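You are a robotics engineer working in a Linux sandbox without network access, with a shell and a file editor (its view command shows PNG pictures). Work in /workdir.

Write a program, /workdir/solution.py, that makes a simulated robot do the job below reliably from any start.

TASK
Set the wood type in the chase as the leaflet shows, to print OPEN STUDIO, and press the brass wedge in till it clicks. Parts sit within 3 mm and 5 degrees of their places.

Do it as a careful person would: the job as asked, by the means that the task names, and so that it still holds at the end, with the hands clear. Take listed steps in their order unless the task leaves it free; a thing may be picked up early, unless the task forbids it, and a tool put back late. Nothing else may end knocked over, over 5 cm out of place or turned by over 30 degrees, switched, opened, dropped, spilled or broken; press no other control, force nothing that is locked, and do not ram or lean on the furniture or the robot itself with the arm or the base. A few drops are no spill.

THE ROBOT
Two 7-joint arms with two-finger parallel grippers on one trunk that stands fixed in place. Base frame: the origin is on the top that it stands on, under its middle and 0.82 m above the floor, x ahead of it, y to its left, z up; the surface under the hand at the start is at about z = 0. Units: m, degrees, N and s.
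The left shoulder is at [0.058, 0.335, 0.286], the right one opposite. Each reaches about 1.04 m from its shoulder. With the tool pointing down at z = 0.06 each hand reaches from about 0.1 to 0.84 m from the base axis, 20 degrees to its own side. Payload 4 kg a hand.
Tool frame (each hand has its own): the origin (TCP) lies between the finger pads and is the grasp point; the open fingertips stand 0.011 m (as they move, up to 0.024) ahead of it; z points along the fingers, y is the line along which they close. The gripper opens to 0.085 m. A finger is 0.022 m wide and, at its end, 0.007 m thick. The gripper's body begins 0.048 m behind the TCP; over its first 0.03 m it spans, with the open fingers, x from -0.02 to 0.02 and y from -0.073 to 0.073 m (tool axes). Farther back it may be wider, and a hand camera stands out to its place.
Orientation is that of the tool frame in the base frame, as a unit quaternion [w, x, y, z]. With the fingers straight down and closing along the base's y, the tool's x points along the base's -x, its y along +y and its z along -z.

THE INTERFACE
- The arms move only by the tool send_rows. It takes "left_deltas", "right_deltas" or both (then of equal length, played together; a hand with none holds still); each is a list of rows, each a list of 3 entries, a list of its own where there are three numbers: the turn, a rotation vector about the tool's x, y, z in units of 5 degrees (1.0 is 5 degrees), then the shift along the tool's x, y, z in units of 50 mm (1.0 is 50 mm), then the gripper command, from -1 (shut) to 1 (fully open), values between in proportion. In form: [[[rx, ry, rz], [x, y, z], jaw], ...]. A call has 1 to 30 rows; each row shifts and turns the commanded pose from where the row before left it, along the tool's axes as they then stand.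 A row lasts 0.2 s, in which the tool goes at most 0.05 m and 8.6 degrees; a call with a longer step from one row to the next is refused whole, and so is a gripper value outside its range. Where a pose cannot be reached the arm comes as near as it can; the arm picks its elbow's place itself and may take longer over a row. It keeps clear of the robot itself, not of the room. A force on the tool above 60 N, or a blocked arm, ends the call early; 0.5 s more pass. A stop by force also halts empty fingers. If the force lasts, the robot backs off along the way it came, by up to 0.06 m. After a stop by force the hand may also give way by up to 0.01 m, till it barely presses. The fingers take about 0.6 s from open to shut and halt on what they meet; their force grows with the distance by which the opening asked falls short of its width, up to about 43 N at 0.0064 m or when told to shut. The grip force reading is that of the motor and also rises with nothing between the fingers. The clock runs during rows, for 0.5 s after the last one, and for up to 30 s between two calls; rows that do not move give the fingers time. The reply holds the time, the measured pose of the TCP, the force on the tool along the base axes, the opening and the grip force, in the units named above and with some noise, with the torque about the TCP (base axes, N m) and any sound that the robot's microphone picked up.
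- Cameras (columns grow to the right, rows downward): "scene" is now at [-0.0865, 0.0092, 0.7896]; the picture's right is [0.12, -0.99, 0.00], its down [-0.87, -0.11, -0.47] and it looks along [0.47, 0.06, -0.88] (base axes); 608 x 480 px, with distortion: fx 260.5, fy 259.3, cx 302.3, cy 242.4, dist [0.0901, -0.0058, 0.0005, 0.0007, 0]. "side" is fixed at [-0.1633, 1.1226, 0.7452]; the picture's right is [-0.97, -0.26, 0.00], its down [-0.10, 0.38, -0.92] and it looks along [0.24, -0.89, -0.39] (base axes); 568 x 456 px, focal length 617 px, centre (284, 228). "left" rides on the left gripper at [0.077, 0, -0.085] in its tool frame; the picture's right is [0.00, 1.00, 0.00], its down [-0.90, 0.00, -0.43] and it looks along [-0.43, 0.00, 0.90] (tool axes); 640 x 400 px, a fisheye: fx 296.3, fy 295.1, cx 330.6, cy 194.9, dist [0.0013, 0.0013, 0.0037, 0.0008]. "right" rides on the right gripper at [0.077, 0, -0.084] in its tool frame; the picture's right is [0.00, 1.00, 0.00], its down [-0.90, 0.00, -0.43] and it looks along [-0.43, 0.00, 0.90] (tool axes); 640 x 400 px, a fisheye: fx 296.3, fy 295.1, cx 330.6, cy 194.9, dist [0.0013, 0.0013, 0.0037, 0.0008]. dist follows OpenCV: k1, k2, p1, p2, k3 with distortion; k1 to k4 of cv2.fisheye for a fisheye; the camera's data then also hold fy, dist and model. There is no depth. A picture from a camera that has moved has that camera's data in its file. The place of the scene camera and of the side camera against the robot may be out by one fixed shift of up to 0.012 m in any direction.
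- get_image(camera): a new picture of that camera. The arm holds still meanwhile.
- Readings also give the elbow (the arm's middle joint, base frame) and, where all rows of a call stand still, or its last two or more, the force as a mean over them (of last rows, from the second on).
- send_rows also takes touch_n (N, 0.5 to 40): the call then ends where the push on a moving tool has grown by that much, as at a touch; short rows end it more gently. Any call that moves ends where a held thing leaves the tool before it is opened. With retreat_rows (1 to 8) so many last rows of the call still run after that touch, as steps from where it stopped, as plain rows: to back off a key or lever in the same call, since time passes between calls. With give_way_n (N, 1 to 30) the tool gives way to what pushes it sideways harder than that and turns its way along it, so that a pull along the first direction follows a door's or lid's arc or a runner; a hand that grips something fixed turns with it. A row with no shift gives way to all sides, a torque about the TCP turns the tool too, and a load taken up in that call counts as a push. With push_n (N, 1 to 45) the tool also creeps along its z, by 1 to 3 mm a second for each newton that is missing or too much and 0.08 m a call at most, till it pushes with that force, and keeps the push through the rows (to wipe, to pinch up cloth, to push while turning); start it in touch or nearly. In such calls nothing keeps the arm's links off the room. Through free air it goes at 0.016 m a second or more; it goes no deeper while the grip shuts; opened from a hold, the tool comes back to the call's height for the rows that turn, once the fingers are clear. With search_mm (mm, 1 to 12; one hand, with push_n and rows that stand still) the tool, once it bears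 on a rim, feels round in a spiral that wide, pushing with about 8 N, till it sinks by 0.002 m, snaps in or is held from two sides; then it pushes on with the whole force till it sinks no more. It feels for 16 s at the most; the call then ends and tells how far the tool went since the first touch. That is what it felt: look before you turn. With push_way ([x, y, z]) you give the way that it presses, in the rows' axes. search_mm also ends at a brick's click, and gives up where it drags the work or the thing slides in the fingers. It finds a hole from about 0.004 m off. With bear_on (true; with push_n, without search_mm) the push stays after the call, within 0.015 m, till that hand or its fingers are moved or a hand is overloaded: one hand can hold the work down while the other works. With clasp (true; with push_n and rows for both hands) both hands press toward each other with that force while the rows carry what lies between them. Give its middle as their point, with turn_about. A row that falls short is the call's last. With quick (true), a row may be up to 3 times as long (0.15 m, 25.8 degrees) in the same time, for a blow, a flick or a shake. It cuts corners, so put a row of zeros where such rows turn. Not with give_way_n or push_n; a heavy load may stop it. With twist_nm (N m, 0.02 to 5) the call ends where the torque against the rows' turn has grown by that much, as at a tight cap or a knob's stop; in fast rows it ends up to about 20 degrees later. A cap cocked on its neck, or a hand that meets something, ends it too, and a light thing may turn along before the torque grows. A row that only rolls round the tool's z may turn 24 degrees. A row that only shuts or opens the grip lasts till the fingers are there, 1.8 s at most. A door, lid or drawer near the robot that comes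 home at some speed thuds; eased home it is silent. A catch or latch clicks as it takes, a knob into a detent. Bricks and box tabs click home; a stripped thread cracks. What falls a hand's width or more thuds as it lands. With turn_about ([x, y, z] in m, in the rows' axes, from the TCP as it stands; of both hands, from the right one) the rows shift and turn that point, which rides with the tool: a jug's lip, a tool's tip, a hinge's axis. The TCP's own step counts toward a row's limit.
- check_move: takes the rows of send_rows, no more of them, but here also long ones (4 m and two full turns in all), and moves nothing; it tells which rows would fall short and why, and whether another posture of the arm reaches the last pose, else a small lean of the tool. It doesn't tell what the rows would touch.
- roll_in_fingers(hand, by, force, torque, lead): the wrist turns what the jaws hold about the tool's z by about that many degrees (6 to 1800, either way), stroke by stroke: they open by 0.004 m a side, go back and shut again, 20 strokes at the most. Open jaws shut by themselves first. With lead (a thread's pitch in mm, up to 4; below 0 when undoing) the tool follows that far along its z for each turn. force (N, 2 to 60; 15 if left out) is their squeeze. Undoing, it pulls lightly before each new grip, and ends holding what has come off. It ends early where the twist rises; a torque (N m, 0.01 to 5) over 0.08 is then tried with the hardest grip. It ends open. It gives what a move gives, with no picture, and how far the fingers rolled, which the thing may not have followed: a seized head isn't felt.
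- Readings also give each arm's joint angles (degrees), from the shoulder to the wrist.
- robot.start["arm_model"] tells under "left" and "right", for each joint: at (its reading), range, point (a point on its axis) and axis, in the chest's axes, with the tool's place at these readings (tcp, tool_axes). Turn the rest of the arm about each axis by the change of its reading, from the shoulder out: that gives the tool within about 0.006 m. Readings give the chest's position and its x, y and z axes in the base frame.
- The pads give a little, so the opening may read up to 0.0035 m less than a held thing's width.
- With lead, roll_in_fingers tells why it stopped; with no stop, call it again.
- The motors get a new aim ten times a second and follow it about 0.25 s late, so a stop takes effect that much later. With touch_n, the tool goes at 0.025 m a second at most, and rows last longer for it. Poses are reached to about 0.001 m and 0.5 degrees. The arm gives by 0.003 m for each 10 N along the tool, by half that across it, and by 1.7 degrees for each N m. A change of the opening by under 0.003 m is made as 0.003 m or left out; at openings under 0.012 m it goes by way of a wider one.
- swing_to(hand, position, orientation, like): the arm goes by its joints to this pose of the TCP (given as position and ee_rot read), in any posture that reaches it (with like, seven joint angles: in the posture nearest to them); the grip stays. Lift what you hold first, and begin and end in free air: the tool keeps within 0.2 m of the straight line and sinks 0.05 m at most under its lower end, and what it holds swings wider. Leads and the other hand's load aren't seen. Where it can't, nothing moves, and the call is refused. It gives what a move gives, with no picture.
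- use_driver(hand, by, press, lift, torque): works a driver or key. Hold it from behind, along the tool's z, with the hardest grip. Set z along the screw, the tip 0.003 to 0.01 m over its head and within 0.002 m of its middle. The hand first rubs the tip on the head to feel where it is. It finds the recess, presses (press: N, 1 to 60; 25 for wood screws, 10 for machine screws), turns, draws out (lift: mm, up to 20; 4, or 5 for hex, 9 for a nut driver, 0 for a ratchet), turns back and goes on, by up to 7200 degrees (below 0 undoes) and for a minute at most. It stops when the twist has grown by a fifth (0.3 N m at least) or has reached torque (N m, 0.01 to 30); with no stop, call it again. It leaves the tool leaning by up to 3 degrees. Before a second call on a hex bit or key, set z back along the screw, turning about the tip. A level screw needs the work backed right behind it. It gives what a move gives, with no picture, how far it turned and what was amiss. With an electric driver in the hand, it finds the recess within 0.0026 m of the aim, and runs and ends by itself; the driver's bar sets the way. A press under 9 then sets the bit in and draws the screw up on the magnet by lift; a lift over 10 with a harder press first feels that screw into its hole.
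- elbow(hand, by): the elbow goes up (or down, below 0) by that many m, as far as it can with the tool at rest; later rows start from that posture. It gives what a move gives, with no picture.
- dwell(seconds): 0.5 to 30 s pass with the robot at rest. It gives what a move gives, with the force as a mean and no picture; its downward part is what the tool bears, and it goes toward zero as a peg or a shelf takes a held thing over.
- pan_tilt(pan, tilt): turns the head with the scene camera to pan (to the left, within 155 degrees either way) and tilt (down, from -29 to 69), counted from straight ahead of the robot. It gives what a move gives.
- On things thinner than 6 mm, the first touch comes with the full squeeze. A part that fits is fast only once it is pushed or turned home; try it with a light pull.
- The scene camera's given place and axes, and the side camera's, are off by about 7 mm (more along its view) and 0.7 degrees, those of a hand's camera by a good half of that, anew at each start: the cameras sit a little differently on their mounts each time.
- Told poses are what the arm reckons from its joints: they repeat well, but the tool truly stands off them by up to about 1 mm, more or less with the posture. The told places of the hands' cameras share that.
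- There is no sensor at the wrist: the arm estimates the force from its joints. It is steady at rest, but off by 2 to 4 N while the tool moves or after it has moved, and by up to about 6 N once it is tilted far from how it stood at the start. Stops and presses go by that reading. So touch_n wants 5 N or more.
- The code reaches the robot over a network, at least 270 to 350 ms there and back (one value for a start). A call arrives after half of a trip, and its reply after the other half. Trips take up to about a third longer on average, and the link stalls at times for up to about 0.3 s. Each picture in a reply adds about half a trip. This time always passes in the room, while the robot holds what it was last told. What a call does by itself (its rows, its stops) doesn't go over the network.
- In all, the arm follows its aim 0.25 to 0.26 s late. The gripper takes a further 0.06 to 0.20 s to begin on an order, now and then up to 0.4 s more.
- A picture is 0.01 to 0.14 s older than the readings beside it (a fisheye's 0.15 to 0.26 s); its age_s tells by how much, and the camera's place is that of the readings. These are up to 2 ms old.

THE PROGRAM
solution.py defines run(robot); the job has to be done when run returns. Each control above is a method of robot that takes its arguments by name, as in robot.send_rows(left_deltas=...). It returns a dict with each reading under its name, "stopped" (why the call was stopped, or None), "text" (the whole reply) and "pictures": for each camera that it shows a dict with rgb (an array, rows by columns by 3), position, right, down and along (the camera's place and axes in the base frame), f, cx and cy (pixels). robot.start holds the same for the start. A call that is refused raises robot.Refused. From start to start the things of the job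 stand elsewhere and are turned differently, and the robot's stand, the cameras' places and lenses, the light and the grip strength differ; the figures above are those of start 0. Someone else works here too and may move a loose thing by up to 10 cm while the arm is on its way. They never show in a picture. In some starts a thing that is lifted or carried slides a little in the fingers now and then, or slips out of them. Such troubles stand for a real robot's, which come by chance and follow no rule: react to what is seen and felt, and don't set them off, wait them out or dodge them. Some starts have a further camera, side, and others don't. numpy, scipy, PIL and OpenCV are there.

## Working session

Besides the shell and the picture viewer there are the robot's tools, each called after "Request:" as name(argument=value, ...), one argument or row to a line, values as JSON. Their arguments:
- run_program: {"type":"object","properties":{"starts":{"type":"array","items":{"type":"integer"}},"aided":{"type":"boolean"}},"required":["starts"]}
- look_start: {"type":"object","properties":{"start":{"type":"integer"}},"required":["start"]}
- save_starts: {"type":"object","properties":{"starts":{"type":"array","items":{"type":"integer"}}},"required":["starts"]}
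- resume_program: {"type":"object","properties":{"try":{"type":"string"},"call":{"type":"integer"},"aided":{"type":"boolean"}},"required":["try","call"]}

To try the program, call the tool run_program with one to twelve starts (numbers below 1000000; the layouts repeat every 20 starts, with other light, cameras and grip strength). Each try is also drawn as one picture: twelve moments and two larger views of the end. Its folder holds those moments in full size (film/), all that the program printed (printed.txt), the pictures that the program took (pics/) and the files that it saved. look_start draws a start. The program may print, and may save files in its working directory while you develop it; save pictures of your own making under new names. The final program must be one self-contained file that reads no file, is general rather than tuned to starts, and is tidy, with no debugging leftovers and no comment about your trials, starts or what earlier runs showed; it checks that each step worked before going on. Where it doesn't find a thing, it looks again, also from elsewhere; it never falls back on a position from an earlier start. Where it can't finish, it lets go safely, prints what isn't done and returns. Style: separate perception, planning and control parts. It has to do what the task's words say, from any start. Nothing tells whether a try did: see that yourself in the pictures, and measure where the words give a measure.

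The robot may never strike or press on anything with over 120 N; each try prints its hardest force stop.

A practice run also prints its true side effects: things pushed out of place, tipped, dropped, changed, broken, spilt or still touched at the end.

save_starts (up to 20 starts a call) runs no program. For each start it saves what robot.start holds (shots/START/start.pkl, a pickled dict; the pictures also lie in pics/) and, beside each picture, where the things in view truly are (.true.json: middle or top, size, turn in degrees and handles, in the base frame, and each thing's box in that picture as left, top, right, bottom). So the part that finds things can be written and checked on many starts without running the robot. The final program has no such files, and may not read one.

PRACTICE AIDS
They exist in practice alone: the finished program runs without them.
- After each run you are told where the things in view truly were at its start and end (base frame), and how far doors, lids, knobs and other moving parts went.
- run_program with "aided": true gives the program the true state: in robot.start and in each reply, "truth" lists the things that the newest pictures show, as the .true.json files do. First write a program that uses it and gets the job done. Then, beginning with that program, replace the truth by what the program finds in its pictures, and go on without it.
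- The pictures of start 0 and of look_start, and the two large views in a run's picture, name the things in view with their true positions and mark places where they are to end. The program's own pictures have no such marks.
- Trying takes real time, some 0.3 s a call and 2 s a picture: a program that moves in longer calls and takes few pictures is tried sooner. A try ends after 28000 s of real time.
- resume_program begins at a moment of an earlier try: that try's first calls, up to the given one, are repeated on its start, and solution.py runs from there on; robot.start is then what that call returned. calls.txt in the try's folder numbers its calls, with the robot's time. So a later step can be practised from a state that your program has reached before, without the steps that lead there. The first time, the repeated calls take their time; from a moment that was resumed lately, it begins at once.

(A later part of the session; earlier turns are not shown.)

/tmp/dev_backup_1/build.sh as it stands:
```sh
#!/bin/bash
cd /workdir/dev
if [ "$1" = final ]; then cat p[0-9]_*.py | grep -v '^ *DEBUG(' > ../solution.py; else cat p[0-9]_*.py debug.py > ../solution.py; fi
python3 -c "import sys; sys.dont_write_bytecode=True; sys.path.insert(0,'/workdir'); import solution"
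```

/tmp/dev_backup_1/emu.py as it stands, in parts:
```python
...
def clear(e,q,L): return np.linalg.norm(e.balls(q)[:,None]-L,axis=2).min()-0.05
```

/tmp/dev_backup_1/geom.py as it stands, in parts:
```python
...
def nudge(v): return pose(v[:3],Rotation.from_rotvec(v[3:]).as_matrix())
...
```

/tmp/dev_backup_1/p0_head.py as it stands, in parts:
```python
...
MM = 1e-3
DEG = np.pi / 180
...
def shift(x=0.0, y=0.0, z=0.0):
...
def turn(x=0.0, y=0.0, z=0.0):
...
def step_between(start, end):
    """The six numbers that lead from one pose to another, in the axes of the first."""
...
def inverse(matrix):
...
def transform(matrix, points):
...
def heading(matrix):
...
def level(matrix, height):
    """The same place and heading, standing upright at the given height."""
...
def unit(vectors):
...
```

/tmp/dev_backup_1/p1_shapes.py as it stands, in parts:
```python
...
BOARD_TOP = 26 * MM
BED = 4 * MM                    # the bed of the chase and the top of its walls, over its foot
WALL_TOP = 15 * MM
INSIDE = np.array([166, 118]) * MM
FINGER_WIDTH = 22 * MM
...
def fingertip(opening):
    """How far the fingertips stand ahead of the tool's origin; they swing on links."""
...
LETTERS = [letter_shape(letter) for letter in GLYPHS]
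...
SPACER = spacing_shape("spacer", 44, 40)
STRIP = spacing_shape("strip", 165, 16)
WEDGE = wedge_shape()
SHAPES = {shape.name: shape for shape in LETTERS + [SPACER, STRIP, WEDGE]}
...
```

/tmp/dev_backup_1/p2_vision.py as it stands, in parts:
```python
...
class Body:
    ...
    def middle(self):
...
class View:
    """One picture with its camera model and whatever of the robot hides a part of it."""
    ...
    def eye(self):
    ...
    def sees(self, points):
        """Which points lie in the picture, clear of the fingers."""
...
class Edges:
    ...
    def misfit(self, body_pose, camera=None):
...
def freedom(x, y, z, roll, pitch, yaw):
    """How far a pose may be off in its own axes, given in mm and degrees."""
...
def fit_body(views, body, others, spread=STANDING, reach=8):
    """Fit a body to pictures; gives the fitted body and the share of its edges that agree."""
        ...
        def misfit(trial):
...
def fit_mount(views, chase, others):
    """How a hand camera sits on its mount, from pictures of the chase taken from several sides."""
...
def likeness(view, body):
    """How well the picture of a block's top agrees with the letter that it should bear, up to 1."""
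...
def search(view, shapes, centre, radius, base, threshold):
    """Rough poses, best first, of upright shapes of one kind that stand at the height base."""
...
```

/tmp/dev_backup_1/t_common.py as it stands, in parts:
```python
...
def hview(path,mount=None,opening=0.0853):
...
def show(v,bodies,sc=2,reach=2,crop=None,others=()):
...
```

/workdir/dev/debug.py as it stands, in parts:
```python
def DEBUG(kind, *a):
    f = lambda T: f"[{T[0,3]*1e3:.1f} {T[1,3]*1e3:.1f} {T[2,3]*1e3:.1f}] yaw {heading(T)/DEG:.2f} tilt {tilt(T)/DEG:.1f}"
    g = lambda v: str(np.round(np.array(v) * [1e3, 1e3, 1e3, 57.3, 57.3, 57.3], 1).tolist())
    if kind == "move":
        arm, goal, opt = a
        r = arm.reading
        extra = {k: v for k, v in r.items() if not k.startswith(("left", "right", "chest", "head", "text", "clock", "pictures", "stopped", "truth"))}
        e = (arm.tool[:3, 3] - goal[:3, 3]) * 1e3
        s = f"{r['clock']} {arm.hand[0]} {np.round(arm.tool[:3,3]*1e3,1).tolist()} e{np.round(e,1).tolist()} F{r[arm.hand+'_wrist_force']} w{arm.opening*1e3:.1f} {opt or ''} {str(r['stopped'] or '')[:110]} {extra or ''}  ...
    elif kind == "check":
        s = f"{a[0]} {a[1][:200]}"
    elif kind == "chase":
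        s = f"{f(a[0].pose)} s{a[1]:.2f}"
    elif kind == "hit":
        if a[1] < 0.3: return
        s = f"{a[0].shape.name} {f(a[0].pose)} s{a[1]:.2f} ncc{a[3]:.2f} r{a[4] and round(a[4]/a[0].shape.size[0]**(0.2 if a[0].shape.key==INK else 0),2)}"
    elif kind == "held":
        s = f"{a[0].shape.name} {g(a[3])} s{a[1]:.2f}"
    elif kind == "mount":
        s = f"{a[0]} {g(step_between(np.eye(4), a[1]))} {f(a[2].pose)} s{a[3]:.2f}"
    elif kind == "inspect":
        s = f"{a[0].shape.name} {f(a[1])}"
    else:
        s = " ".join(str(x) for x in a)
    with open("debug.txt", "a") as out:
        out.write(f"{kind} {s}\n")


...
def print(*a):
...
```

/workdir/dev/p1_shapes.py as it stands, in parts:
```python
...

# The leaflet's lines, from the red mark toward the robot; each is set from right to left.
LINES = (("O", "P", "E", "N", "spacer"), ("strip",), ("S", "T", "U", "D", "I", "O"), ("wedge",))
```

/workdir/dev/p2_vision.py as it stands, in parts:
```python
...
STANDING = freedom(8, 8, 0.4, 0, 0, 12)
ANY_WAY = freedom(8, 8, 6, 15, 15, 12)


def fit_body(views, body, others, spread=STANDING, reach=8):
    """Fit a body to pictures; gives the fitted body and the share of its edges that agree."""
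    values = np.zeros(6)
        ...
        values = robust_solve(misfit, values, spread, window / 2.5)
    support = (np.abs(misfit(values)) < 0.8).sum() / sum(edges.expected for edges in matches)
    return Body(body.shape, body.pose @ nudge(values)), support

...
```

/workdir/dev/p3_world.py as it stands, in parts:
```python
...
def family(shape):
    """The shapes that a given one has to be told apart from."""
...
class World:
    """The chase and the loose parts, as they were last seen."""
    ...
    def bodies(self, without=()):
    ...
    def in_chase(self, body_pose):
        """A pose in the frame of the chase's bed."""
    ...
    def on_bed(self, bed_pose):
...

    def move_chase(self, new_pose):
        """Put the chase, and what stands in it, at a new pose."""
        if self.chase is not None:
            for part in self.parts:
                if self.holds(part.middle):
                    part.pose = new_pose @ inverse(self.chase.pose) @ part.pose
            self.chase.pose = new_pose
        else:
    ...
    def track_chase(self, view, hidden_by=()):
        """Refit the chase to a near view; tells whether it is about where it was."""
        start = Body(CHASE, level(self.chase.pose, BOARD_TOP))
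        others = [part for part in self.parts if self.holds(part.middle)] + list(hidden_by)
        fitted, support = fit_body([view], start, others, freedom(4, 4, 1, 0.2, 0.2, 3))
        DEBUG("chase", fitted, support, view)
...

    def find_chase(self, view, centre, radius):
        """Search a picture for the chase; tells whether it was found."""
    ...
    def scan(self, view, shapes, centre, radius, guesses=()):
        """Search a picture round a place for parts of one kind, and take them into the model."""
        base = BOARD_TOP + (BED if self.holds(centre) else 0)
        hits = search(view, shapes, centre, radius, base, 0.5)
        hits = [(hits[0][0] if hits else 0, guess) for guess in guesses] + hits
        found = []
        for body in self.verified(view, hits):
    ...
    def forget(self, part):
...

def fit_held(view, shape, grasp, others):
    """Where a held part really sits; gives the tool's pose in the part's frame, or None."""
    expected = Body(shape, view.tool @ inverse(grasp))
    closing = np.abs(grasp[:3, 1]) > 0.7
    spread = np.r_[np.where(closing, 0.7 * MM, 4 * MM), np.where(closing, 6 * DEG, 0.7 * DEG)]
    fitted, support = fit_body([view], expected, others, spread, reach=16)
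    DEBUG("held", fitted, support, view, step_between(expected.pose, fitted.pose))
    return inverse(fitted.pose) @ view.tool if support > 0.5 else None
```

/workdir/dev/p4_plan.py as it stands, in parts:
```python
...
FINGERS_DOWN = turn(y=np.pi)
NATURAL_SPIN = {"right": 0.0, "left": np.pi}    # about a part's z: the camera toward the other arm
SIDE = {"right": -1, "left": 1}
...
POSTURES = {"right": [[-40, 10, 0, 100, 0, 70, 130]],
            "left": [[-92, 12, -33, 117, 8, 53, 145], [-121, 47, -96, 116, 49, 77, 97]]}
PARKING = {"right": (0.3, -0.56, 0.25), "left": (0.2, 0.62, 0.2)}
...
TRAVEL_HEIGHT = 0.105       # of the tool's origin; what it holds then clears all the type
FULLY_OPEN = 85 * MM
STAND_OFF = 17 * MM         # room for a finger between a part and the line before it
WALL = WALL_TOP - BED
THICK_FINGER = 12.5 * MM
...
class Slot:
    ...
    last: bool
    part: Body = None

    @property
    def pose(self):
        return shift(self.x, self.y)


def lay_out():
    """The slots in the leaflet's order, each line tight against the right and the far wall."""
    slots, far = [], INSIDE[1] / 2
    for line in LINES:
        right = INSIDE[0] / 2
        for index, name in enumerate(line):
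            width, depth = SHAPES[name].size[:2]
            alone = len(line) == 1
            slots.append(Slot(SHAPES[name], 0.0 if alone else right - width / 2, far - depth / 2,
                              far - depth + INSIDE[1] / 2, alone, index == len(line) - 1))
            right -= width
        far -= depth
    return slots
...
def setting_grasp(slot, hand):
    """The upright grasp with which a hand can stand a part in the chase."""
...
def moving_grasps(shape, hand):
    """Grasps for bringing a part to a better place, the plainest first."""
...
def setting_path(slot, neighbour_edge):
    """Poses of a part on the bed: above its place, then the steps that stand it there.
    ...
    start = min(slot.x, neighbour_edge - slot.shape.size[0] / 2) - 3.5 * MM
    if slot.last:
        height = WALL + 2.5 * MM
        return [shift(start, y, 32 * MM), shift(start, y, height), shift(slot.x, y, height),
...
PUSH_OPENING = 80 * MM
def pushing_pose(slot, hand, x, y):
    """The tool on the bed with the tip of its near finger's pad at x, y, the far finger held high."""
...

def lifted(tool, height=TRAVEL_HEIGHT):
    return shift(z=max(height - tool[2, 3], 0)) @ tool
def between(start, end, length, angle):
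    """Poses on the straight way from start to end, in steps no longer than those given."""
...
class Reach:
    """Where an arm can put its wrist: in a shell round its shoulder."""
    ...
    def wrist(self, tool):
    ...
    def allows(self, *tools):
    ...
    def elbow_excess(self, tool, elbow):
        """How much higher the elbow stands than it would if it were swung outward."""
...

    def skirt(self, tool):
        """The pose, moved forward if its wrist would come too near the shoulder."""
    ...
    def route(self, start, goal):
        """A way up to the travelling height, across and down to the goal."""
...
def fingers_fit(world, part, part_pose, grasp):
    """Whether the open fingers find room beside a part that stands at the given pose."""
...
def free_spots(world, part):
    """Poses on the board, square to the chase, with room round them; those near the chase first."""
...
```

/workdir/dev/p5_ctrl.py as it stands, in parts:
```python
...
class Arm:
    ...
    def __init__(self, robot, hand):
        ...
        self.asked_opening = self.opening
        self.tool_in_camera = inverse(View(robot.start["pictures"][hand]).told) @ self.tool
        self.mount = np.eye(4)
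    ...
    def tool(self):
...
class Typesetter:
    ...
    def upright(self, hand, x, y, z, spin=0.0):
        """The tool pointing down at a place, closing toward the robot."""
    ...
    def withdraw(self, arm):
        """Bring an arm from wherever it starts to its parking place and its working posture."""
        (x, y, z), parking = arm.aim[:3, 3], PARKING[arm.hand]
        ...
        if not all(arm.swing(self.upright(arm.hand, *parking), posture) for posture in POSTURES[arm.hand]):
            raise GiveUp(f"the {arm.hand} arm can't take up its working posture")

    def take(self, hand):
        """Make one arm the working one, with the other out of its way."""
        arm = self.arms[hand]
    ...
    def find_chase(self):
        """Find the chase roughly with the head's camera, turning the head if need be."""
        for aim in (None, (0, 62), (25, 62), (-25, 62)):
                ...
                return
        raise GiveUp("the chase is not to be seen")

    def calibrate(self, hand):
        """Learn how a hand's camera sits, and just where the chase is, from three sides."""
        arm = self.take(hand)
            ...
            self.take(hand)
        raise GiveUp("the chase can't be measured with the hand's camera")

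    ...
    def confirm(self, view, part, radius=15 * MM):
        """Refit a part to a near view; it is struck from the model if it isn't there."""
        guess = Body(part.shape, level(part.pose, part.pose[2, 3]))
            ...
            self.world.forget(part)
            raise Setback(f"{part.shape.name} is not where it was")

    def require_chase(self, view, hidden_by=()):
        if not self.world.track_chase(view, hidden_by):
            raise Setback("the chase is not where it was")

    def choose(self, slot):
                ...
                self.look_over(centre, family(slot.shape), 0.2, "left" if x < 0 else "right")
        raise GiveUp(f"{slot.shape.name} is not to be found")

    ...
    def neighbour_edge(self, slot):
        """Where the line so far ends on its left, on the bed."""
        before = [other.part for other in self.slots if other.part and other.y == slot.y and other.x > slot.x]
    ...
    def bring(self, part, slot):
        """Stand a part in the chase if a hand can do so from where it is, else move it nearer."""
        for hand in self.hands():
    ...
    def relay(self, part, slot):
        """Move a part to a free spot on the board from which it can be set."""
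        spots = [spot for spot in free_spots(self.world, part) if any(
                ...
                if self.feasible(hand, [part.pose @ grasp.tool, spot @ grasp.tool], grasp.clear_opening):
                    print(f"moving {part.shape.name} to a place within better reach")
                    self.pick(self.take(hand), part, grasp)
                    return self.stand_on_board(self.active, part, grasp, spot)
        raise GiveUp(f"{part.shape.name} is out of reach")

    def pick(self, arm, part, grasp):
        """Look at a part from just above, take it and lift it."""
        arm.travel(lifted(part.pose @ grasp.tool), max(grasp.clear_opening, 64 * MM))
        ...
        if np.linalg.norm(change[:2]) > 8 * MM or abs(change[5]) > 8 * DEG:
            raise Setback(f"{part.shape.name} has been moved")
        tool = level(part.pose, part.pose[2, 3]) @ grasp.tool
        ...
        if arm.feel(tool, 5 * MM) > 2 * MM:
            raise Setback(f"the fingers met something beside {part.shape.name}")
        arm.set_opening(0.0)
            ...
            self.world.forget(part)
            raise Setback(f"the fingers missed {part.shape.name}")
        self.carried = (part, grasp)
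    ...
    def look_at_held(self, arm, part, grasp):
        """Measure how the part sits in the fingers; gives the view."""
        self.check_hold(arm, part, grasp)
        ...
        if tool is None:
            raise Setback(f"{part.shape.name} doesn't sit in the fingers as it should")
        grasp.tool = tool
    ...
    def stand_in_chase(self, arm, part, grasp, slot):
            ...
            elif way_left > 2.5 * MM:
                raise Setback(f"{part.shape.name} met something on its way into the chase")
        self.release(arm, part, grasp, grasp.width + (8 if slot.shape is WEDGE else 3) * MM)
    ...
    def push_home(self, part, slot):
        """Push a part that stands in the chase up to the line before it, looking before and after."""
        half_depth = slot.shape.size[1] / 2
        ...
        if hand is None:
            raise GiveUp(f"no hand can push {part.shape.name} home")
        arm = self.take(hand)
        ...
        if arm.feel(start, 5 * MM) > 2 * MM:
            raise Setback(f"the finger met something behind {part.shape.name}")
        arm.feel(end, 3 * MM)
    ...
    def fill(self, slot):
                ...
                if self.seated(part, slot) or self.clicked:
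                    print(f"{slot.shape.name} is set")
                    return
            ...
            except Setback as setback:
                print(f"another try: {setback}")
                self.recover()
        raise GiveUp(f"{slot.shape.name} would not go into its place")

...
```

View /workdir/pics/v.png

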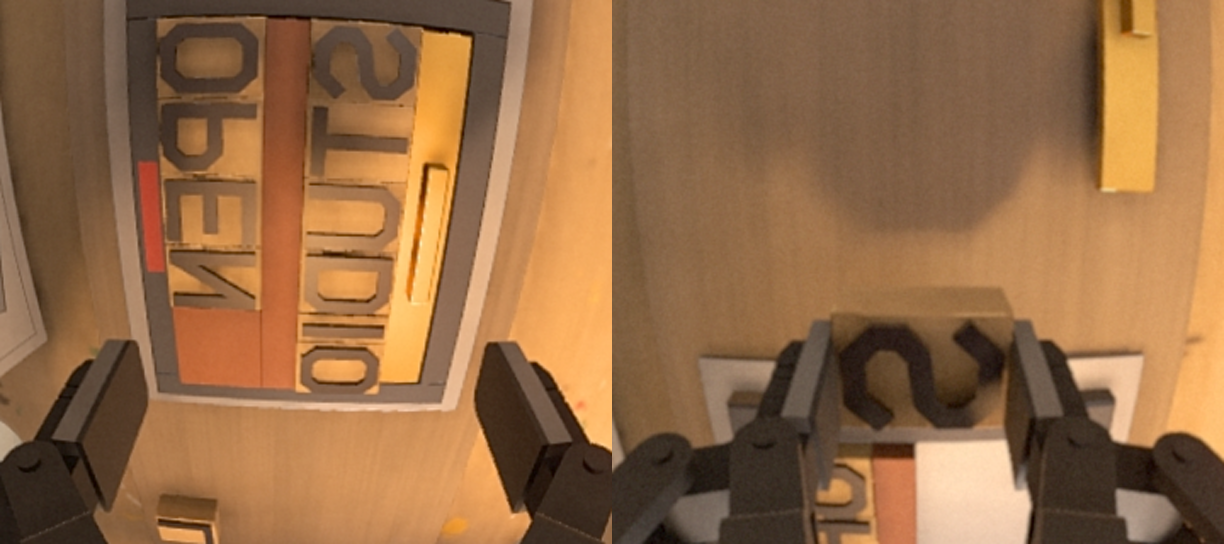

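```bash
cd /workdir/dev; grep -h '^held' ../runs/012*/debug.txt | cut -c6-80 | tr '\n' ';'; cat > t16.py <<'E'
from t_common import *
import re
d='/workdir/runs/012_start8'
m=[l for l in open(d+'/debug.txt') if l.startswith('mount left')]
v=np.array(json.loads(re.search(r'\[.*?\]',m[0]).group(0)))/[1e3,1e3,1e3,57.3,57.3,57.3]
view=hview(d+'/pics/243_left.png',nudge(v),0.040)
g=moving_grasps(SHAPES['S'],'left')[0][1]
exp=Body(SHAPES['S'],view.tool@inverse(g.tool))
closing = np.abs(g.tool[:3, 1]) > 0.7
spread = np.r_[np.where(closing, 0.7 * MM, 4 * MM), np.where(closing, 6 * DEG, 0.7 * DEG)]
ims=[show(view,[exp],5,4,(250,180,420,320))]
for sp,re_ in ((spread,16),(spread,4),(freedom(4,4,4,5,5,5),8)):
    f,s=fit_body([view],exp,[],sp,re_); print(step_between(exp.pose,f.pose)*[1e3,1e3,1e3,57,57,57],s,likeness(view,f))
ims.append(show(view,[f],5,2,(250,180,420,320)))
cv2.imwrite('/workdir/pics/v.png',np.hstack(ims))
E
python3 t16.py
```

```text
O [0.4, 0.4, -0.6, -0.2, -0.8, 0.1] s0.78;P [-0.0, -0.1, -1.6, 0.1, 0.6, 0.0] s0.65;E [-0.3, -0.3, -0.8, 0.1, 0.6, -0.1] s0.66;N [-0.2, -0.1, -0.7, 0.0, 5.5, -0.0] s0.70;spacer [1.3, -0.4, -0.2, 0.1, 0.6, -0.1] s1.00;strip [1.2, -0.3, -0.4, 0.1, 0.3, -0.2] s0.98;S [0.5, 0.6, -0.3, -0.2, -1.1, -0.0] s0.94;T [2.0, 0.2, -0.4, -0.0, -0.3, -0.0] s0.83;U [1.2, 0.3, -0.5, -0.1, -0.8, 0.0] s0.90;D [0.7, 0.4, -0.7, -0.2, -0.5, 0.1] s0.83;I [1.8, 0.0, -0.3, -0.0, -1.3, 0.0] s0.87;O [1.4, 0.3, -1.0, -0.1, -0.5, -0.0] s0.79;wedge [0.2, 0.4, -1.7, -1.4, -0.1, 0.1] s0.82;O [-0.3, -0.0, -0.2, 0.0, -0.8, 0.0] s0.96;O [0.7, -0.1, 0.6, 0.0, -0.6, 0.0] s0.71;P [-0.9, -0.3, -1.3, 0.1, 0.8, 0.1] s0.66;E [0.7, 0.0, 0.4, 0.0, -0.0, -0.0] s0.70;N [0.2, -0.2, -0.5, 0.1, 2.2, 0.0] s0.65;N [0.7, 0.1, 0.5, -0.1, -0.7, 0.1] s0.77;spacer [0.0, -0.1, 0.8, 0.0, 0.2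, 0.0] s1.00;strip [-0.4, 0.0, -0.7, -0.0, 0.8, -0.1] s1.00;S [0.9, -0.6, -1.3, 0.2, 1.0, -0.0] s0.44;[ 1.95 -0.3  -0.21  0.1   3.49 -0.01] 0.7397260273972602 0.7867068913928259
[ 2.01 -0.28 -0.18  0.1   3.41 -0.01] 0.7058823529411765 0.7874983252482384
[ 2.3  -0.39 -0.01  0.14  2.83 -0.39] 0.7361111111111112 0.7730549680265473
```

View /workdir/pics/v.png

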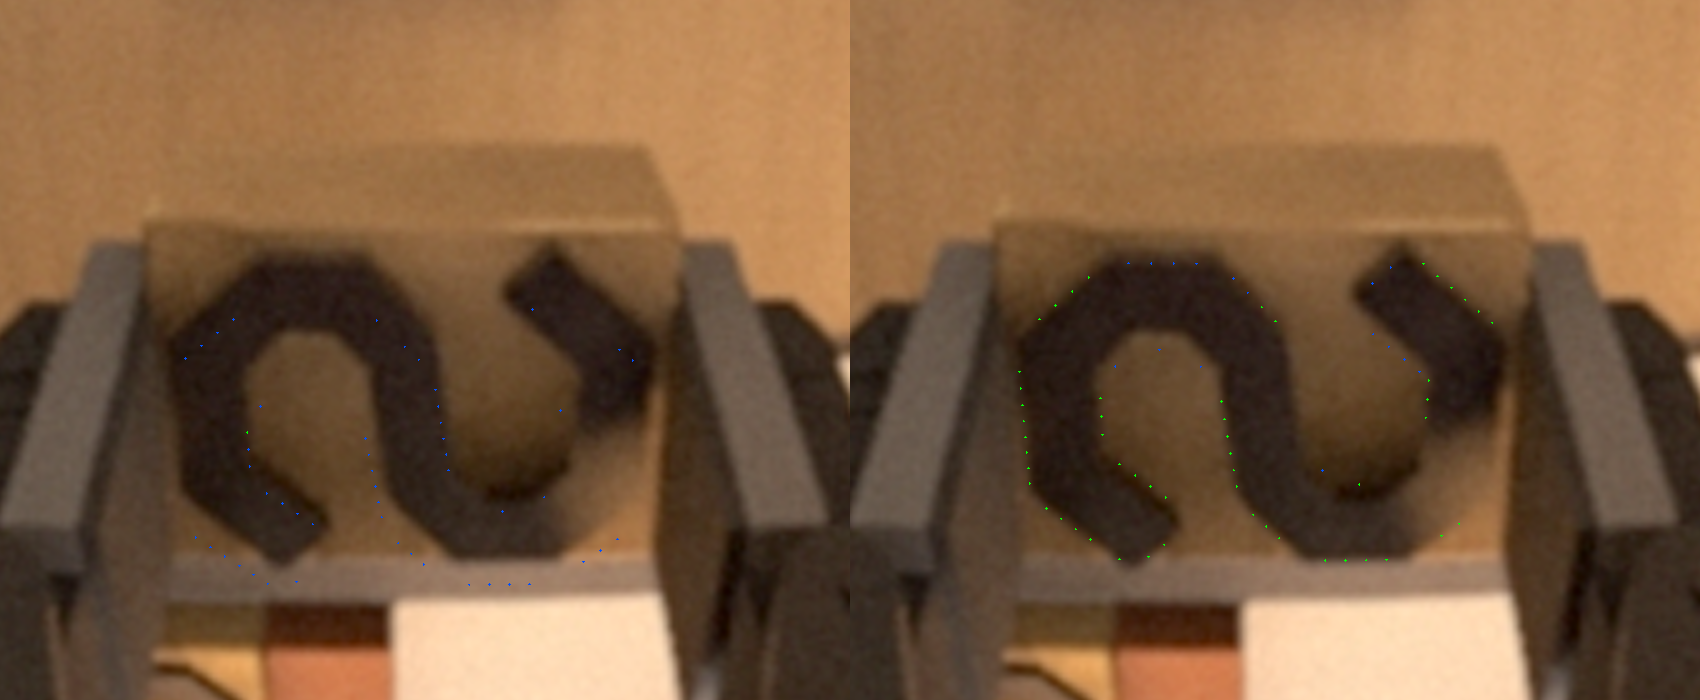

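```bash
cd /workdir/dev; python3 - <<'E'
s=open('p2_vision.py').read()
s=s.replace('''    support = (np.abs(misfit(values)) < 0.8).sum() / sum(edges.expected for edges in matches)
''','''    tolerance = max(0.8, 0.45 * MM * views[0].lens["f"] / np.linalg.norm(body.middle - views[0].eye))
    support = (np.abs(misfit(values)) < tolerance).sum() / sum(edges.expected for edges in matches)
''')
s=s.replace('''ANY_WAY = freedom(8, 8, 6, 15, 15, 12)
''','')
open('p2_vision.py','w').write(s)

s=open('p3_world.py').read()
s=s.replace('''    def find_chase(self, view, centre, radius):''','''    def refit(self, view, parts):
        """Follow small shifts of parts; gives those that the picture bears out."""
        seen = []
        for part in parts:
            if view.sees(transform(part.pose, part.shape.points)).mean() > 0.6:
                start = Body(part.shape, level(part.pose, self.floor(part.middle)))
                fitted, support = fit_body([view], start, self.bodies(without=[part]),
                                           freedom(3, 3, 0.7, 0.3, 0.3, 4))
                DEBUG("refit", fitted, support, view, self.in_chase(fitted.pose))
                if support > 0.5:
                    part.pose = fitted.pose
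                    seen.append(part)
        return seen

    def find_chase(self, view, centre, radius):''')
s=s.replace('''    def move_chase(self, new_pose):''','''    def floor(self, point):
        """The height at which a part stands at a place."""
        return self.chase.pose[2, 3] + BED if self.holds(point) else BOARD_TOP

    def contents(self):
        return [part for part in self.parts if self.holds(part.middle)]

    def move_chase(self, new_pose):''')
s=s.replace('''            for part in self.parts:
                if self.holds(part.middle):
                    part.pose = new_pose @ inverse(self.chase.pose) @ part.pose
''','''            for part in self.contents():
                part.pose = new_pose @ inverse(self.chase.pose) @ part.pose
''')
s=s.replace('''        others = [part for part in self.parts if self.holds(part.middle)] + list(hidden_by)
        fitted, support = fit_body([view], start, others, freedom(4, 4, 1, 0.2, 0.2, 3))''','''        fitted, support = fit_body([view], start, [*self.contents(), *hidden_by], freedom(4, 4, 1, 0.2, 0.2, 3))''')
s=s.replace('''        base = BOARD_TOP + (BED if self.holds(centre) else 0)
        hits = search(view, shapes, centre, radius, base, 0.5)
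        hits = [(hits[0][0] if hits else 0, guess) for guess in guesses] + hits
''','''        hits = search(view, shapes, centre, radius, self.floor(centre), 0.5)
        for _, hit in hits:
            sight = hit.middle - view.eye
            hit.pose = shift(*sight / sight[2] * (self.floor(hit.middle) - hit.pose[2, 3])) @ hit.pose
        hits = [(hits[0][0] if hits else 0, guess) for guess in guesses] + hits
''')
s=s[:s.index('def fit_held')]+'''def fit_held(view, shape, grasp, others):
    """Where a held part really sits; gives the tool's pose in the part's frame, or None.

    The part is tried where it was gripped, and else at a range of slides between the pads.
    """
    closing = np.abs(grasp[:3, 1]) > 0.7
    pads = shift(z=fingertip(shape.size[1]) - 10 * MM)
    slides = itertools.product((0, -12, 12, -25, 25), (0, -7, 7), (0, 6))
    best, best_support = None, 0.5
    for rank, (pitch, x, z) in enumerate(slides):
        slide = pads @ shift(x * MM, 0, z * MM) @ turn(y=pitch * DEG) @ inverse(pads)
        expected = Body(shape, view.tool @ slide @ inverse(grasp))
        spread = np.r_[np.where(closing, 0.7 * MM, 4 * MM), np.where(closing, 6 if rank else 1.5, 0.7) * DEG]
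        fitted, support = fit_body([view], expected, others, spread, reach=16)
        if support > best_support:
            best, best_support = fitted, support + 0.05
        DEBUG("held", fitted, support, view, step_between(view.tool @ inverse(grasp), fitted.pose), rank)
        if support > 0.7:
            break
    return None if best is None else inverse(best.pose) @ view.tool


'''
open('p3_world.py','w').write(s)

s=open('debug.py').read()
s=s.replace('''        s = f"{a[0].shape.name} {g(a[3])} s{a[1]:.2f}"''','''        if a[4] and a[1] < 0.5: return
        s = f"{a[0].shape.name} {g(a[3])} s{a[1]:.2f} #{a[4]}"
    elif kind == "refit":
        s = f"{a[0].shape.name} {f(a[3])} s{a[1]:.2f}"''')
open('debug.py','w').write(s)

s=open('p4_plan.py').read()
s=s.replace('''    part: Body = None

    @property
    def pose(self):
        return shift(self.x, self.y)
''','''    part: Body = None
    done: bool = False

    def offset(self, bed_pose):
        """How far a part stands from here: to the right, ahead, up, and turned."""
        return step_between(shift(self.x, self.y), bed_pose)[[0, 1, 2, 5]]

    def within_push(self, bed_pose):
        """Whether a push away from the robot would bring a part home."""
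        x, y, z, yaw = self.offset(bed_pose)
        return (-LOOSE_LINE < x < 3 * MM and -STAND_OFF - 12 * MM < y < 2.5 * MM and abs(z) < 3.5 * MM
                and abs(yaw) < 12 * DEG)

    def seats(self, bed_pose, tolerance):
        """Whether a part is home; a gap to its right is closed up by the next part of its line."""
        x, y, z, yaw = self.offset(bed_pose)
        return (-LOOSE_LINE < x < 3 * MM and abs(y) < tolerance and abs(z) < 2.5 * MM
                and abs(yaw) * max(self.shape.size[:2]) / 2 < tolerance)
''')
s=s.replace('''WALL = WALL_TOP - BED''','''LOOSE_LINE = 15 * MM        # how far a part may stand to the left of its place till its line is full
WALL = WALL_TOP - BED''')
s=s.replace('''    if slot.last:
        height''','''    if slot.last or start - slot.shape.size[0] / 2 < -INSIDE[0] / 2 + 2 * MM:
        height''')
s=s.replace('''    def skirt(self, tool):''','''    def legs(self, way):
        """A way cut into legs, over each of which the elbow drifts only a little."""
        bearings = np.unwrap([np.arctan2(*self.wrist(tool)[1::-1]) - heading(tool) for tool in way])
        count = max(int(np.ceil(np.ptp(bearings) / (30 * DEG))), 1)
        shares = np.abs(bearings - bearings[0]) / max(np.ptp(bearings), 1e-6)
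        numbers = np.minimum(np.maximum.accumulate(shares) * count, count - 1).astype(int)
        return [[tool for tool, at in zip(way, numbers) if at == number] for number in np.unique(numbers)]

    def skirt(self, tool):''')
open('p4_plan.py','w').write(s)
E
cat > p5_arm.py <<'E'
# ======================================================================================
# Control: the arms
# ======================================================================================

class Setback(Exception):
    """A step didn't come out as planned; the job looks again and has another try."""


class GiveUp(Exception):
    """The job can't be finished."""


class Arm:
    """One arm: its moves in the base frame, its gripper and its camera."""

    def __init__(self, robot, hand):
        self.robot, self.hand, self.reading = robot, hand, robot.start
        self.reach = Reach(robot.start["arm_model"][hand], np.array(robot.start["chest position"]))
        self.aim = self.tool
        self.asked_opening = self.opening
        self.tool_in_camera = inverse(View(robot.start["pictures"][hand]).told) @ self.tool
        self.mount = np.eye(4)
        self.sounds = []

    @property
    def tool(self):
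        w, x, y, z = self.reading[f"{self.hand}_ee_rot"]
        return pose(self.reading[f"{self.hand}_position"], Rotation.from_quat([x, y, z, w]).as_matrix())

    @property
    def opening(self):
        return self.reading[f"{self.hand}_grip_width"]

    def holds(self, width):
        return width - 5 * MM < self.opening < width + 1.5 * MM

    def look(self):
        picture = self.robot.get_image(camera=self.hand)["pictures"][self.hand]
        return View(picture, self.mount, View(picture).told @ self.tool_in_camera, self.opening)

    def rows(self, poses, opening):
        jaw = float(np.clip(2 * opening / FULLY_OPEN - 1, -1, 1))
        steps = [step_between(a, b) for a, b in zip([self.aim, *poses], poses)]
        return {f"{self.hand}_deltas": [[(step[3:] / (5 * DEG)).tolist(), (step[:3] / (50 * MM)).tolist(), jaw]
                                        for step in steps]}

    def can_follow(self, waypoints, opening):
        """Whether the robot finds the whole way within reach and clear of itself."""
        kept, last = [], self.aim
        for tool in waypoints:
            step = step_between(last, tool)
            if np.linalg.norm(step[:3]) > MM or np.linalg.norm(step[3:]) > DEG:
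                kept.append(tool)
                last = tool
        if not kept:
            return True
        kept = [kept[index] for index in np.unique(np.linspace(len(kept) - 1, 0, 30).round().astype(int))]
        try:
            reply = self.robot.check_move(**self.rows(kept, opening))
        except self.robot.Refused:
            return False
        DEBUG("check", self.hand, reply["text"])
        return "every row is in reach" in reply["text"]

    def move(self, waypoints, step=45 * MM, opening=None, rest=0, **options):
        """Go through the waypoints, then rest for some rows; gives why the arm stopped early, or None."""
        if opening is not None:
            self.asked_opening = opening
        poses = []
        for tool in waypoints:
            last = poses[-1] if poses else self.aim
            if np.abs(step_between(last, tool)).max() > 1e-5:
                poses += between(last, tool, step, 8.2 * DEG)
        poses += [poses[-1] if poses else self.aim] * (rest if poses else max(rest, 1))
        for first in range(0, len(poses), 30):
            chunk = poses[first:first + 30]
            self.reading = self.robot.send_rows(**self.rows(chunk, self.asked_opening), **options)
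            self.sounds += [self.reading["heard"]] if self.reading.get("heard") else []
            DEBUG("move", self, chunk[-1], options)
            error = step_between(chunk[-1], self.tool)
            short = np.linalg.norm(error[:3]) > 5 * MM or np.linalg.norm(error[3:]) > 2 * DEG
            if self.reading["stopped"] or short:
                self.aim = self.tool
                return self.reading["stopped"] or "it fell short"
            self.aim = chunk[-1] @ nudge(error / 4 if rest else np.zeros(6))
        return None

    def travel(self, goal, opening=None):
        """Go to a pose in free air and come to rest there."""
        way = self.reach.route(self.aim, goal)
        for leg in self.reach.legs(way) if self.hand == "left" else [way]:
            stopped = self.move(leg, opening=opening, rest=1)
            if stopped:
                raise Setback(f"the {self.hand} arm stopped on its way: {stopped}")
            excess = self.reach.elbow_excess(self.tool, self.reading[f"{self.hand}_elbow"])
            if self.hand == "left" and not -0.06 < excess < 0.03:
                self.reading = self.robot.elbow(hand=self.hand, by=-float(excess))
                DEBUG("move", self, leg[-1], f"elbow {excess:.3f}")

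    def swing(self, goal, posture):
        """Go to a pose by the joints, in a posture like the given one; tells whether that worked."""
        x, y, z, w = Rotation.from_matrix(goal[:3, :3]).as_quat()
        try:
            self.reading = self.robot.swing_to(hand=self.hand, position=goal[:3, 3].tolist(),
                                               orientation=[w, x, y, z], like=posture)
        except self.robot.Refused:
            return False
        DEBUG("move", self, goal, "swing")
        self.aim = self.tool
        return not self.reading["stopped"]

    def feel(self, goal, step=4 * MM):
        """Go slowly and straight to a pose, or till something is touched; gives the way left."""
        stopped = self.move([goal], step=step, touch_n=7)
        return np.linalg.norm(goal[:3, 3] - self.tool[:3, 3]) if stopped else 0.0

    def press(self, force):
        """Press along the fingers with a force, for a moment."""
        self.move([], rest=8, push_n=force)
        self.aim = self.tool

    def rise(self, height=TRAVEL_HEIGHT, step=15 * MM):
        self.move([lifted(self.aim, height)], step=step)

    def set_opening(self, opening):
        self.move([], opening=opening)


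E
rm p5_ctrl.py; cat > p6_job.py <<'E'
# ======================================================================================
# Control: the job
# ======================================================================================

@dataclass
class Load:
    """A part in the fingers, with the grasp and the pose that it was taken from."""
    part: Body
    grasp: Grasp
    origin: np.ndarray


class Typesetter:
    TRIES = 12          # steps that may be spent on one slot

    def __init__(self, robot):
        self.robot = robot
        self.arms = {hand: Arm(robot, hand) for hand in ("right", "left")}
        self.world = World()
        self.slots = lay_out()
        self.active = None
        self.load = None
        self.clicked = False

    # ---- the arms' turns

    def withdraw(self, arm):
        """Bring an arm from wherever it starts to its parking place and its working posture."""
        (x, y, z), parking = arm.aim[:3, 3], PARKING[arm.hand]
        way = [(x - 0.02, y, max(z - 0.06, min(z, 0.28))), (0.3, y, parking[2]),
               (0.3, 0.56 * SIDE[arm.hand], parking[2]), parking]
        arm.move([pose(point, arm.aim[:3, :3]) for point in way], step=30 * MM, opening=FULLY_OPEN)
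        if not all(arm.swing(upright(arm.hand, *parking), posture) for posture in POSTURES[arm.hand]):
            raise GiveUp(f"the {arm.hand} arm can't take up its working posture")

    def park(self):
        if self.active:
            self.active.travel(upright(self.active.hand, *PARKING[self.active.hand]), FULLY_OPEN)
            self.active = None

    def take(self, hand):
        """Make one arm the working one, with the other out of its way."""
        if self.active is not self.arms[hand]:
            self.park()
        self.active = self.arms[hand]
        return self.active

    def hands(self):
        return sorted(self.arms, key=lambda hand: self.arms[hand] is not self.active)

    def feasible(self, hand, stops, opening):
        """Whether a hand can go to each of the poses in turn."""
        arm = self.arms[hand]
        if not arm.reach.allows(*stops, *map(lifted, stops)):
            return False
        self.take(hand)
        way = []
        for tool in stops:
            way += arm.reach.route(way[-1] if way else arm.aim, tool)
        return arm.can_follow(way, opening)

    # ---- looking

    def begin(self):
        for arm in self.arms.values():
            self.withdraw(arm)
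        self.find_chase()
        self.calibrate("left")
        self.survey(self.world.on_bed(shift(x=-0.255))[:3, 3], 0.15, [LETTERS])
        self.calibrate("right")
        self.survey(self.world.on_bed(shift(x=0.23))[:3, 3], 0.12, KINDS[1:])

    def find_chase(self):
        """Find the chase roughly with the head's camera, turning the head if need be."""
        self.park()
        for aim in (None, (0, 62), (25, 62), (-25, 62)):
            if aim:
                self.robot.pan_tilt(pan=aim[0], tilt=aim[1])
            view = View(self.robot.get_image(camera="scene")["pictures"]["scene"])
            if self.world.find_chase(view, (0.3, 0.03), 0.33):
                return
        raise GiveUp("the chase is not to be seen")

    def calibrate(self, hand):
        """Learn how a hand's camera sits, and just where the chase is, from three sides."""
        for _ in range(3):
            arm, views = self.take(hand), []
            for spin, height in ((0, 0.17), (60 * DEG, 0.13), (-60 * DEG, 0.13)):
                tool = arm.reach.skirt(upright(hand, *self.world.chase.pose[:2, 3], height, spin) @ shift(x=-0.03))
                if self.feasible(hand, [tool], FULLY_OPEN):
                    arm.travel(tool, FULLY_OPEN)
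                    views.append(arm.look())
            if len(views) > 1 and self.world.find_chase(views[0], self.world.chase.pose[:2, 3], 0.12):
                mount, chase, support = fit_mount(views, self.world.chase, [])
                DEBUG("mount", hand, mount, chase, support)
                if support > 0.6:
                    arm.mount = mount
                    self.world.move_chase(chase.pose)
                    return
            self.find_chase()
        raise GiveUp("the chase can't be measured with the hand's camera")

    def look_down(self, centre, height, spin=0.0):
        """A picture of a place from above, by whichever hand gets there."""
        for hand in self.hands():
            tool = upright(hand, *centre[:2], height, spin) @ shift(x=0.015)
            tool = self.arms[hand].reach.skirt(tool)
            if self.feasible(hand, [tool], FULLY_OPEN):
                self.active.travel(tool, FULLY_OPEN)
                return self.active.look()
        return None

    def survey(self, centre, radius, kinds=KINDS, height=0.25, spin=0.0):
        """Search the board round a place; loose parts that are no longer there are forgotten."""
        view = self.look_down(centre, height, spin)
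        if view is None:
            return
        if np.linalg.norm(centre[:2] - self.world.chase.pose[:2, 3]) < 0.15:
            self.follow_chase(view)
        fixed = [slot.part for slot in self.slots if slot.done]
        for kind in kinds:
            known = [part for part in self.world.parts if part.shape in kind
                     and np.linalg.norm((part.middle - centre)[:2]) < radius and view.sees(part.middle[None])[0]]
            found = self.world.scan(view, kind, centre, radius, [Body(part.shape, part.pose) for part in known])
            for part in known:
                if part not in found and part not in fixed:
                    self.world.forget(part)

    def follow_chase(self, view):
        """Bring the model of the chase up to date, searching for it if it has been moved."""
        if not self.world.track_chase(view):
            if not self.world.find_chase(view, self.world.chase.pose[:2, 3], 0.13):
                self.find_chase()
            self.world.track_chase(view)

    def confirm(self, view, part):
        """Refit a part to a near view; it is struck from the model if it isn't there."""
        guess = Body(part.shape, level(part.pose, part.pose[2, 3]))
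        if part not in self.world.scan(view, family(part.shape), part.middle, 15 * MM, [guess]):
            self.world.forget(part)
            raise Setback(f"{part.shape.name} is not where it was")

    def inspect(self, arm, part):
        """Measure the chase, a part that has just come into it, and the others."""
        view = arm.look()
        if not self.world.track_chase(view):
            raise Setback("the chase is not where it was")
        self.confirm(view, part)
        self.world.refit(view, [other for other in self.world.contents() if other is not part])
        DEBUG("inspect", part, self.world.in_chase(part.pose))

    def review(self):
        """Look at all that has been set; a slot whose part isn't in its place is no longer done."""
        unseen = [slot.part for slot in self.slots if slot.done]
        for x, height, spin in ((0, 0.14, 0), (0.03, 0.17, 40 * DEG), (-0.03, 0.17, -40 * DEG)):
            view = self.look_down(self.world.on_bed(shift(x))[:3, 3], height, spin) if unseen else None
            if view is not None:
                self.follow_chase(view)
                seen = self.world.refit(view, unseen)
                unseen = [part for part in unseen if part not in seen]
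        for slot in self.slots:
            if slot.done and (slot.part in unseen or not slot.seats(self.world.in_chase(slot.part.pose), 2.3 * MM)):
                print(f"{slot.shape.name} is no longer in its place")
                slot.done = False
        for part in unseen:
            self.world.forget(part)

    def choose(self, slot):
        """The part for a slot, one near its place first; it is searched for if the model has none."""
        places = [(x, height, spin) for height, spin in ((0.25, 0), (0.2, 50 * DEG)) for x in (0, -0.24, 0.24)]
        for place in [None, *places]:
            if place:
                self.survey(self.world.on_bed(shift(x=place[0]))[:3, 3], 0.2, KINDS, *place[1:])
            used = [other.part for other in self.slots if other is not slot and other.done]
            spare = [part for part in self.world.parts if part.shape is slot.shape and part not in used]
            if spare:
                return max(spare, key=lambda part: (self.world.holds(part.middle), part is slot.part, part.middle[0]))
        raise GiveUp(f"{slot.shape.name} is not to be found")

    # ---- moving parts

    def neighbour_edge(self, slot):
        """Where the line so far ends on its left, on the bed."""
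        before = [other.part for other in self.slots if other.done and other.y == slot.y and other.x > slot.x]
        return min([self.world.in_chase(part.pose)[0, 3] - part.shape.size[0] / 2 for part in before],
                   default=INSIDE[0] / 2)

    def setting_stops(self, slot, hand, part_pose):
        """The poses that a hand has to reach to set a part from where it stands."""
        grasp = setting_grasp(slot, hand)
        target = self.world.on_bed(setting_path(slot, self.neighbour_edge(slot))[-1])
        stops = [part_pose @ grasp.tool, target @ grasp.tool]
        if slot.shape is not WEDGE:
            near = slot.y - slot.shape.size[1] / 2 - STAND_OFF - 4 * MM
            stops.append(self.world.on_bed(pushing_pose(slot, hand, slot.x, near)))
        return stops

    def bring(self, part, slot):
        """Stand a part in the chase if a hand can do so from where it is, else move it nearer."""
        for hand in self.hands():
            grasp = setting_grasp(slot, hand)
            if (fingers_fit(self.world, part, part.pose, grasp)
                    and self.feasible(hand, self.setting_stops(slot, hand, part.pose), grasp.clear_opening)):
                self.pick(part, grasp)
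                return self.stand_in_chase(slot)
        return self.relay(part, slot)

    def relay(self, part, slot):
        """Move a part to a free spot on the board from which it can be set."""
        spots = [spot for spot in free_spots(self.world, part) if any(
            fingers_fit(self.world, part, spot, setting_grasp(slot, hand))
            and arm.reach.allows(*self.setting_stops(slot, hand, spot)) for hand, arm in self.arms.items())]
        options = [(cost + 8 * rank, hand, grasp) for rank, hand in enumerate(self.hands())
                   for cost, grasp in moving_grasps(part.shape, hand)]
        for _, hand, grasp in sorted(options, key=lambda option: option[0]):
            reach = self.arms[hand].reach
            if not (reach.allows(part.pose @ grasp.tool) and fingers_fit(self.world, part, part.pose, grasp)):
                continue
            spot = next((spot for spot in spots
                         if reach.allows(spot @ grasp.tool) and fingers_fit(self.world, part, spot, grasp)), None)
            if spot is not None and self.feasible(hand, [part.pose @ grasp.tool, spot @ grasp.tool],
                                                  grasp.clear_opening):
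                print(f"moving {part.shape.name} to a place within better reach")
                self.pick(part, grasp)
                self.active.travel(lifted(spot @ grasp.tool))
                self.look_at_load()
                return self.put_down(spot)
        raise GiveUp(f"{part.shape.name} is out of reach")

    def pick(self, part, grasp):
        """Look at a part from just above, take it and lift it."""
        arm, expected = self.active, part.pose
        arm.travel(lifted(part.pose @ grasp.tool), max(grasp.clear_opening, 64 * MM))
        self.confirm(arm.look(), part)
        change = step_between(expected, part.pose)
        if np.linalg.norm(change[:2]) > 8 * MM or abs(change[5]) > 8 * DEG:
            raise Setback(f"{part.shape.name} has been moved")
        origin = level(part.pose, part.pose[2, 3])
        tool = origin @ grasp.tool
        arm.move([shift(z=26 * MM) @ tool], step=15 * MM, opening=grasp.clear_opening)
        if arm.feel(tool, 5 * MM) > 2 * MM:
            raise Setback(f"the fingers met something beside {part.shape.name}")
        arm.set_opening(0.0)
        self.world.forget(part)
        if not arm.holds(grasp.width):
            arm.set_opening(grasp.clear_opening)
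            raise Setback(f"the fingers missed {part.shape.name}")
        self.load = Load(part, grasp, origin)
        arm.rise()
        self.check_hold()

    def check_hold(self):
        if not self.active.holds(self.load.grasp.width):
            raise Setback(f"{self.load.part.shape.name} slipped in the fingers")

    def look_at_load(self):
        """Measure how the part sits in the fingers; gives the view."""
        self.check_hold()
        view, part, grasp = self.active.look(), self.load.part, self.load.grasp
        tool = fit_held(view, part.shape, grasp.tool, [])
        if tool is None:
            raise Setback(f"{part.shape.name} doesn't sit in the fingers as it should")
        grasp.tool = tool
        part.pose = view.tool @ inverse(tool)
        return view

    def put_down(self, spot):
        grasp = self.load.grasp
        self.active.move([shift(z=26 * MM) @ spot @ grasp.tool], step=15 * MM)
        self.active.feel(shift(z=-0.5 * MM) @ spot @ grasp.tool, 5 * MM)
        self.release(grasp.clear_opening)

    def release(self, opening):
        arm, part = self.active, self.load.part
        part.pose = arm.tool @ inverse(self.load.grasp.tool)
        arm.set_opening(opening)
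        self.load = None
        self.world.parts.append(part)
        arm.rise(arm.aim[2, 3] + 22 * MM, 8 * MM)

    def stand_in_chase(self, slot):
        """Stand the part that is held just short of its place; the wedge is pressed home at once."""
        arm, part, grasp = self.active, self.load.part, self.load.grasp
        above, *steps = setting_path(slot, self.neighbour_edge(slot))
        arm.travel(lifted(self.world.on_bed(above) @ grasp.tool))
        if not self.world.track_chase(self.look_at_load(), [part]):
            raise Setback("the chase is not where it was")
        arm.sounds.clear()
        arm.move([self.world.on_bed(above) @ grasp.tool], step=10 * MM)
        for place in steps:
            way_left = arm.feel(self.world.on_bed(place) @ grasp.tool)
            self.check_hold()
            if way_left > (6 * MM if slot.shape is WEDGE else 2.5 * MM):
                raise Setback(f"{part.shape.name} met something on its way into the chase")
        if slot.shape is WEDGE:
            self.press_till_click()
        self.release(grasp.width + (8 if slot.shape is WEDGE else 3) * MM)

    def press_till_click(self):
        for force in (26, 35, 44, None):
            self.clicked = any(word in sound for sound in self.active.sounds for word in ("click", "snap"))
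            if self.clicked or force is None:
                return
            self.active.press(force)

    def push_home(self, part, slot):
        """Push a part that stands in the chase up to the line before it, looking before and after."""
        def behind(hand, gap):
            x, y = self.world.in_chase(part.pose)[:2, 3]
            x = min(x, x + (slot.shape.size[0] - FINGER_WIDTH) / 2 - 1.5 * MM)
            return self.world.on_bed(pushing_pose(slot, hand, x, y - slot.shape.size[1] / 2 - gap))

        hand = next((hand for hand in self.hands() if self.arms[hand].reach.allows(behind(hand, 4 * MM))), None)
        if hand is None:
            raise GiveUp(f"no hand can push {part.shape.name} home")
        arm = self.take(hand)
        arm.travel(lifted(behind(hand, 4 * MM), 0.095), PUSH_OPENING)
        self.inspect(arm, part)
        place = self.world.in_chase(part.pose)
        if not slot.within_push(place) or slot.seats(place, 1.0 * MM):
            return
        start = behind(hand, 3 * MM + abs(np.sin(heading(place))) * FINGER_WIDTH / 2)
        end = behind(hand, place[1, 3] - slot.y - 0.4 * MM)
        arm.move([shift(z=20 * MM) @ start], step=15 * MM)
        if arm.feel(start, 5 * MM) > 2 * MM:
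            raise Setback(f"the finger met something behind {part.shape.name}")
        arm.feel(end, 3 * MM)
        part.pose = self.world.on_bed(shift(place[0, 3], slot.y))
        back = shift(*unit(start[:3, 3] - end[:3, 3]) * 3 * MM) @ arm.aim
        arm.move([back, lifted(back, 0.095)], step=12 * MM, rest=1)
        self.inspect(arm, part)

    # ---- the order of work

    def advance(self, slot):
        """Do the next thing that a slot needs."""
        slot.part = part = self.choose(slot)
        place = self.world.in_chase(part.pose)
        if slot.shape is WEDGE:
            if self.clicked:
                slot.done = True
                return self.review()
            self.review()
            if all(other.done for other in self.slots[:-1]):
                self.bring(part, slot)
        elif slot.seats(place, 1.0 * MM):
            slot.done = True
            print(f"{slot.shape.name} is set")
        elif slot.within_push(place):
            self.push_home(part, slot)
        else:
            self.bring(part, slot)

    def free_hand(self):
        """Lift the working hand clear, and put back what it still holds."""
        arm, load = self.active, self.load
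        arm.rise()
        if load and arm.opening > 3 * MM:
            arm.travel(lifted(load.origin @ load.grasp.tool))
            if arm.opening > 3 * MM:
                self.put_down(load.origin)
        self.load = None

    def recover(self):
        """Free the hand and look round the place where things went wrong."""
        if self.active:
            place = self.active.tool[:3, 3]
            self.free_hand()
            self.survey(place, 0.14)
            if np.linalg.norm(place[:2] - self.world.chase.pose[:2, 3]) < 0.13:
                self.review()

    def work(self):
        self.begin()
        steps, troubled = {}, False
        while True:
            index, slot = next(((index, slot) for index, slot in enumerate(self.slots) if not slot.done), (0, None))
            if slot is None:
                return
            steps[index] = steps.get(index, 0) + 1
            if steps[index] > self.TRIES:
                raise GiveUp(f"{slot.shape.name} would not go into its place")
            try:
                if troubled:
                    self.recover()
                    troubled = False
                else:
                    self.advance(slot)
            except Setback as setback:
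                print(f"another try: {setback}")
                troubled = True

    def leave(self):
        """Put down whatever is held and take the hands away."""
        try:
            if self.load:
                self.free_hand()
            self.park()
        except Setback as setback:
            print(f"the hands could not be taken away: {setback}")


def run(robot):
    job = Typesetter(robot)
    try:
        job.work()
        print("OPEN STUDIO is set and the wedge has clicked home")
    except (GiveUp, Setback, robot.Refused) as reason:
        missing = ", ".join(slot.shape.name for slot in job.slots if not slot.done)
        print(f"not done, because {reason}; still to be set: {missing}")
    job.leave()
E
python3 - <<'E'
s=open('/workdir/dev/p4_plan.py').read()
s=s.replace('''def lifted(tool''','''def upright(hand, x, y, z, spin=0.0):
    """The tool pointing down at a place; unspun, it closes toward the robot."""
    return shift(x, y, z) @ turn(z=NATURAL_SPIN[hand] + spin - np.pi / 2) @ FINGERS_DOWN


def lifted(tool''')
open('/workdir/dev/p4_plan.py','w').write(s)
s=open('/workdir/dev/p1_shapes.py').read()
s=s.replace('''
# The leaflet's lines''','''KINDS = (LETTERS, [SPACER], [STRIP], [WEDGE])       # shapes that are searched for together

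# The leaflet's lines''')
open('/workdir/dev/p1_shapes.py','w').write(s)
s=open('/workdir/dev/p0_head.py').read()
s=s.replace("import re\n","")
open('/workdir/dev/p0_head.py','w').write(s)
E
./build.sh; cat > rep.sh <<'E'
#!/bin/bash
# short report of a run's debug file
for d in "$@"; do echo "=== $d leant:$(grep -c leant $d/debug.txt)"; grep -v '^move\|^check .* every row\|^hit\|^chase\|^refit' $d/debug.txt | cut -c1-200 | sed 's/ tilt 0\.[0-9]//; s/^inspect/i/; s/^held/h/; s/, /,/g; s/ yaw / /; s/ #0//' | awk '{printf "%s | ", $0} /^##/{print ""}' | cut -c1-600; done
E
cat > brief.sh <<'E'
#!/bin/bash
# only the unusual lines of a run
for d in "$@"; do echo "=== $d leant:$(grep -c leant $d/debug.txt) $(grep -o "heard': '[a-z ]*" $d/debug.txt | cut -c10- | tr '\n' ' ')"; grep '^##\|^held.* #[1-9]' $d/debug.txt | grep -v ' is set$' | cut -c1-170 | sed 's/ to a place within better reach//' | tr '\n' '|'; echo; done
E
chmod +x brief.sh
```

```text
(no output)
```

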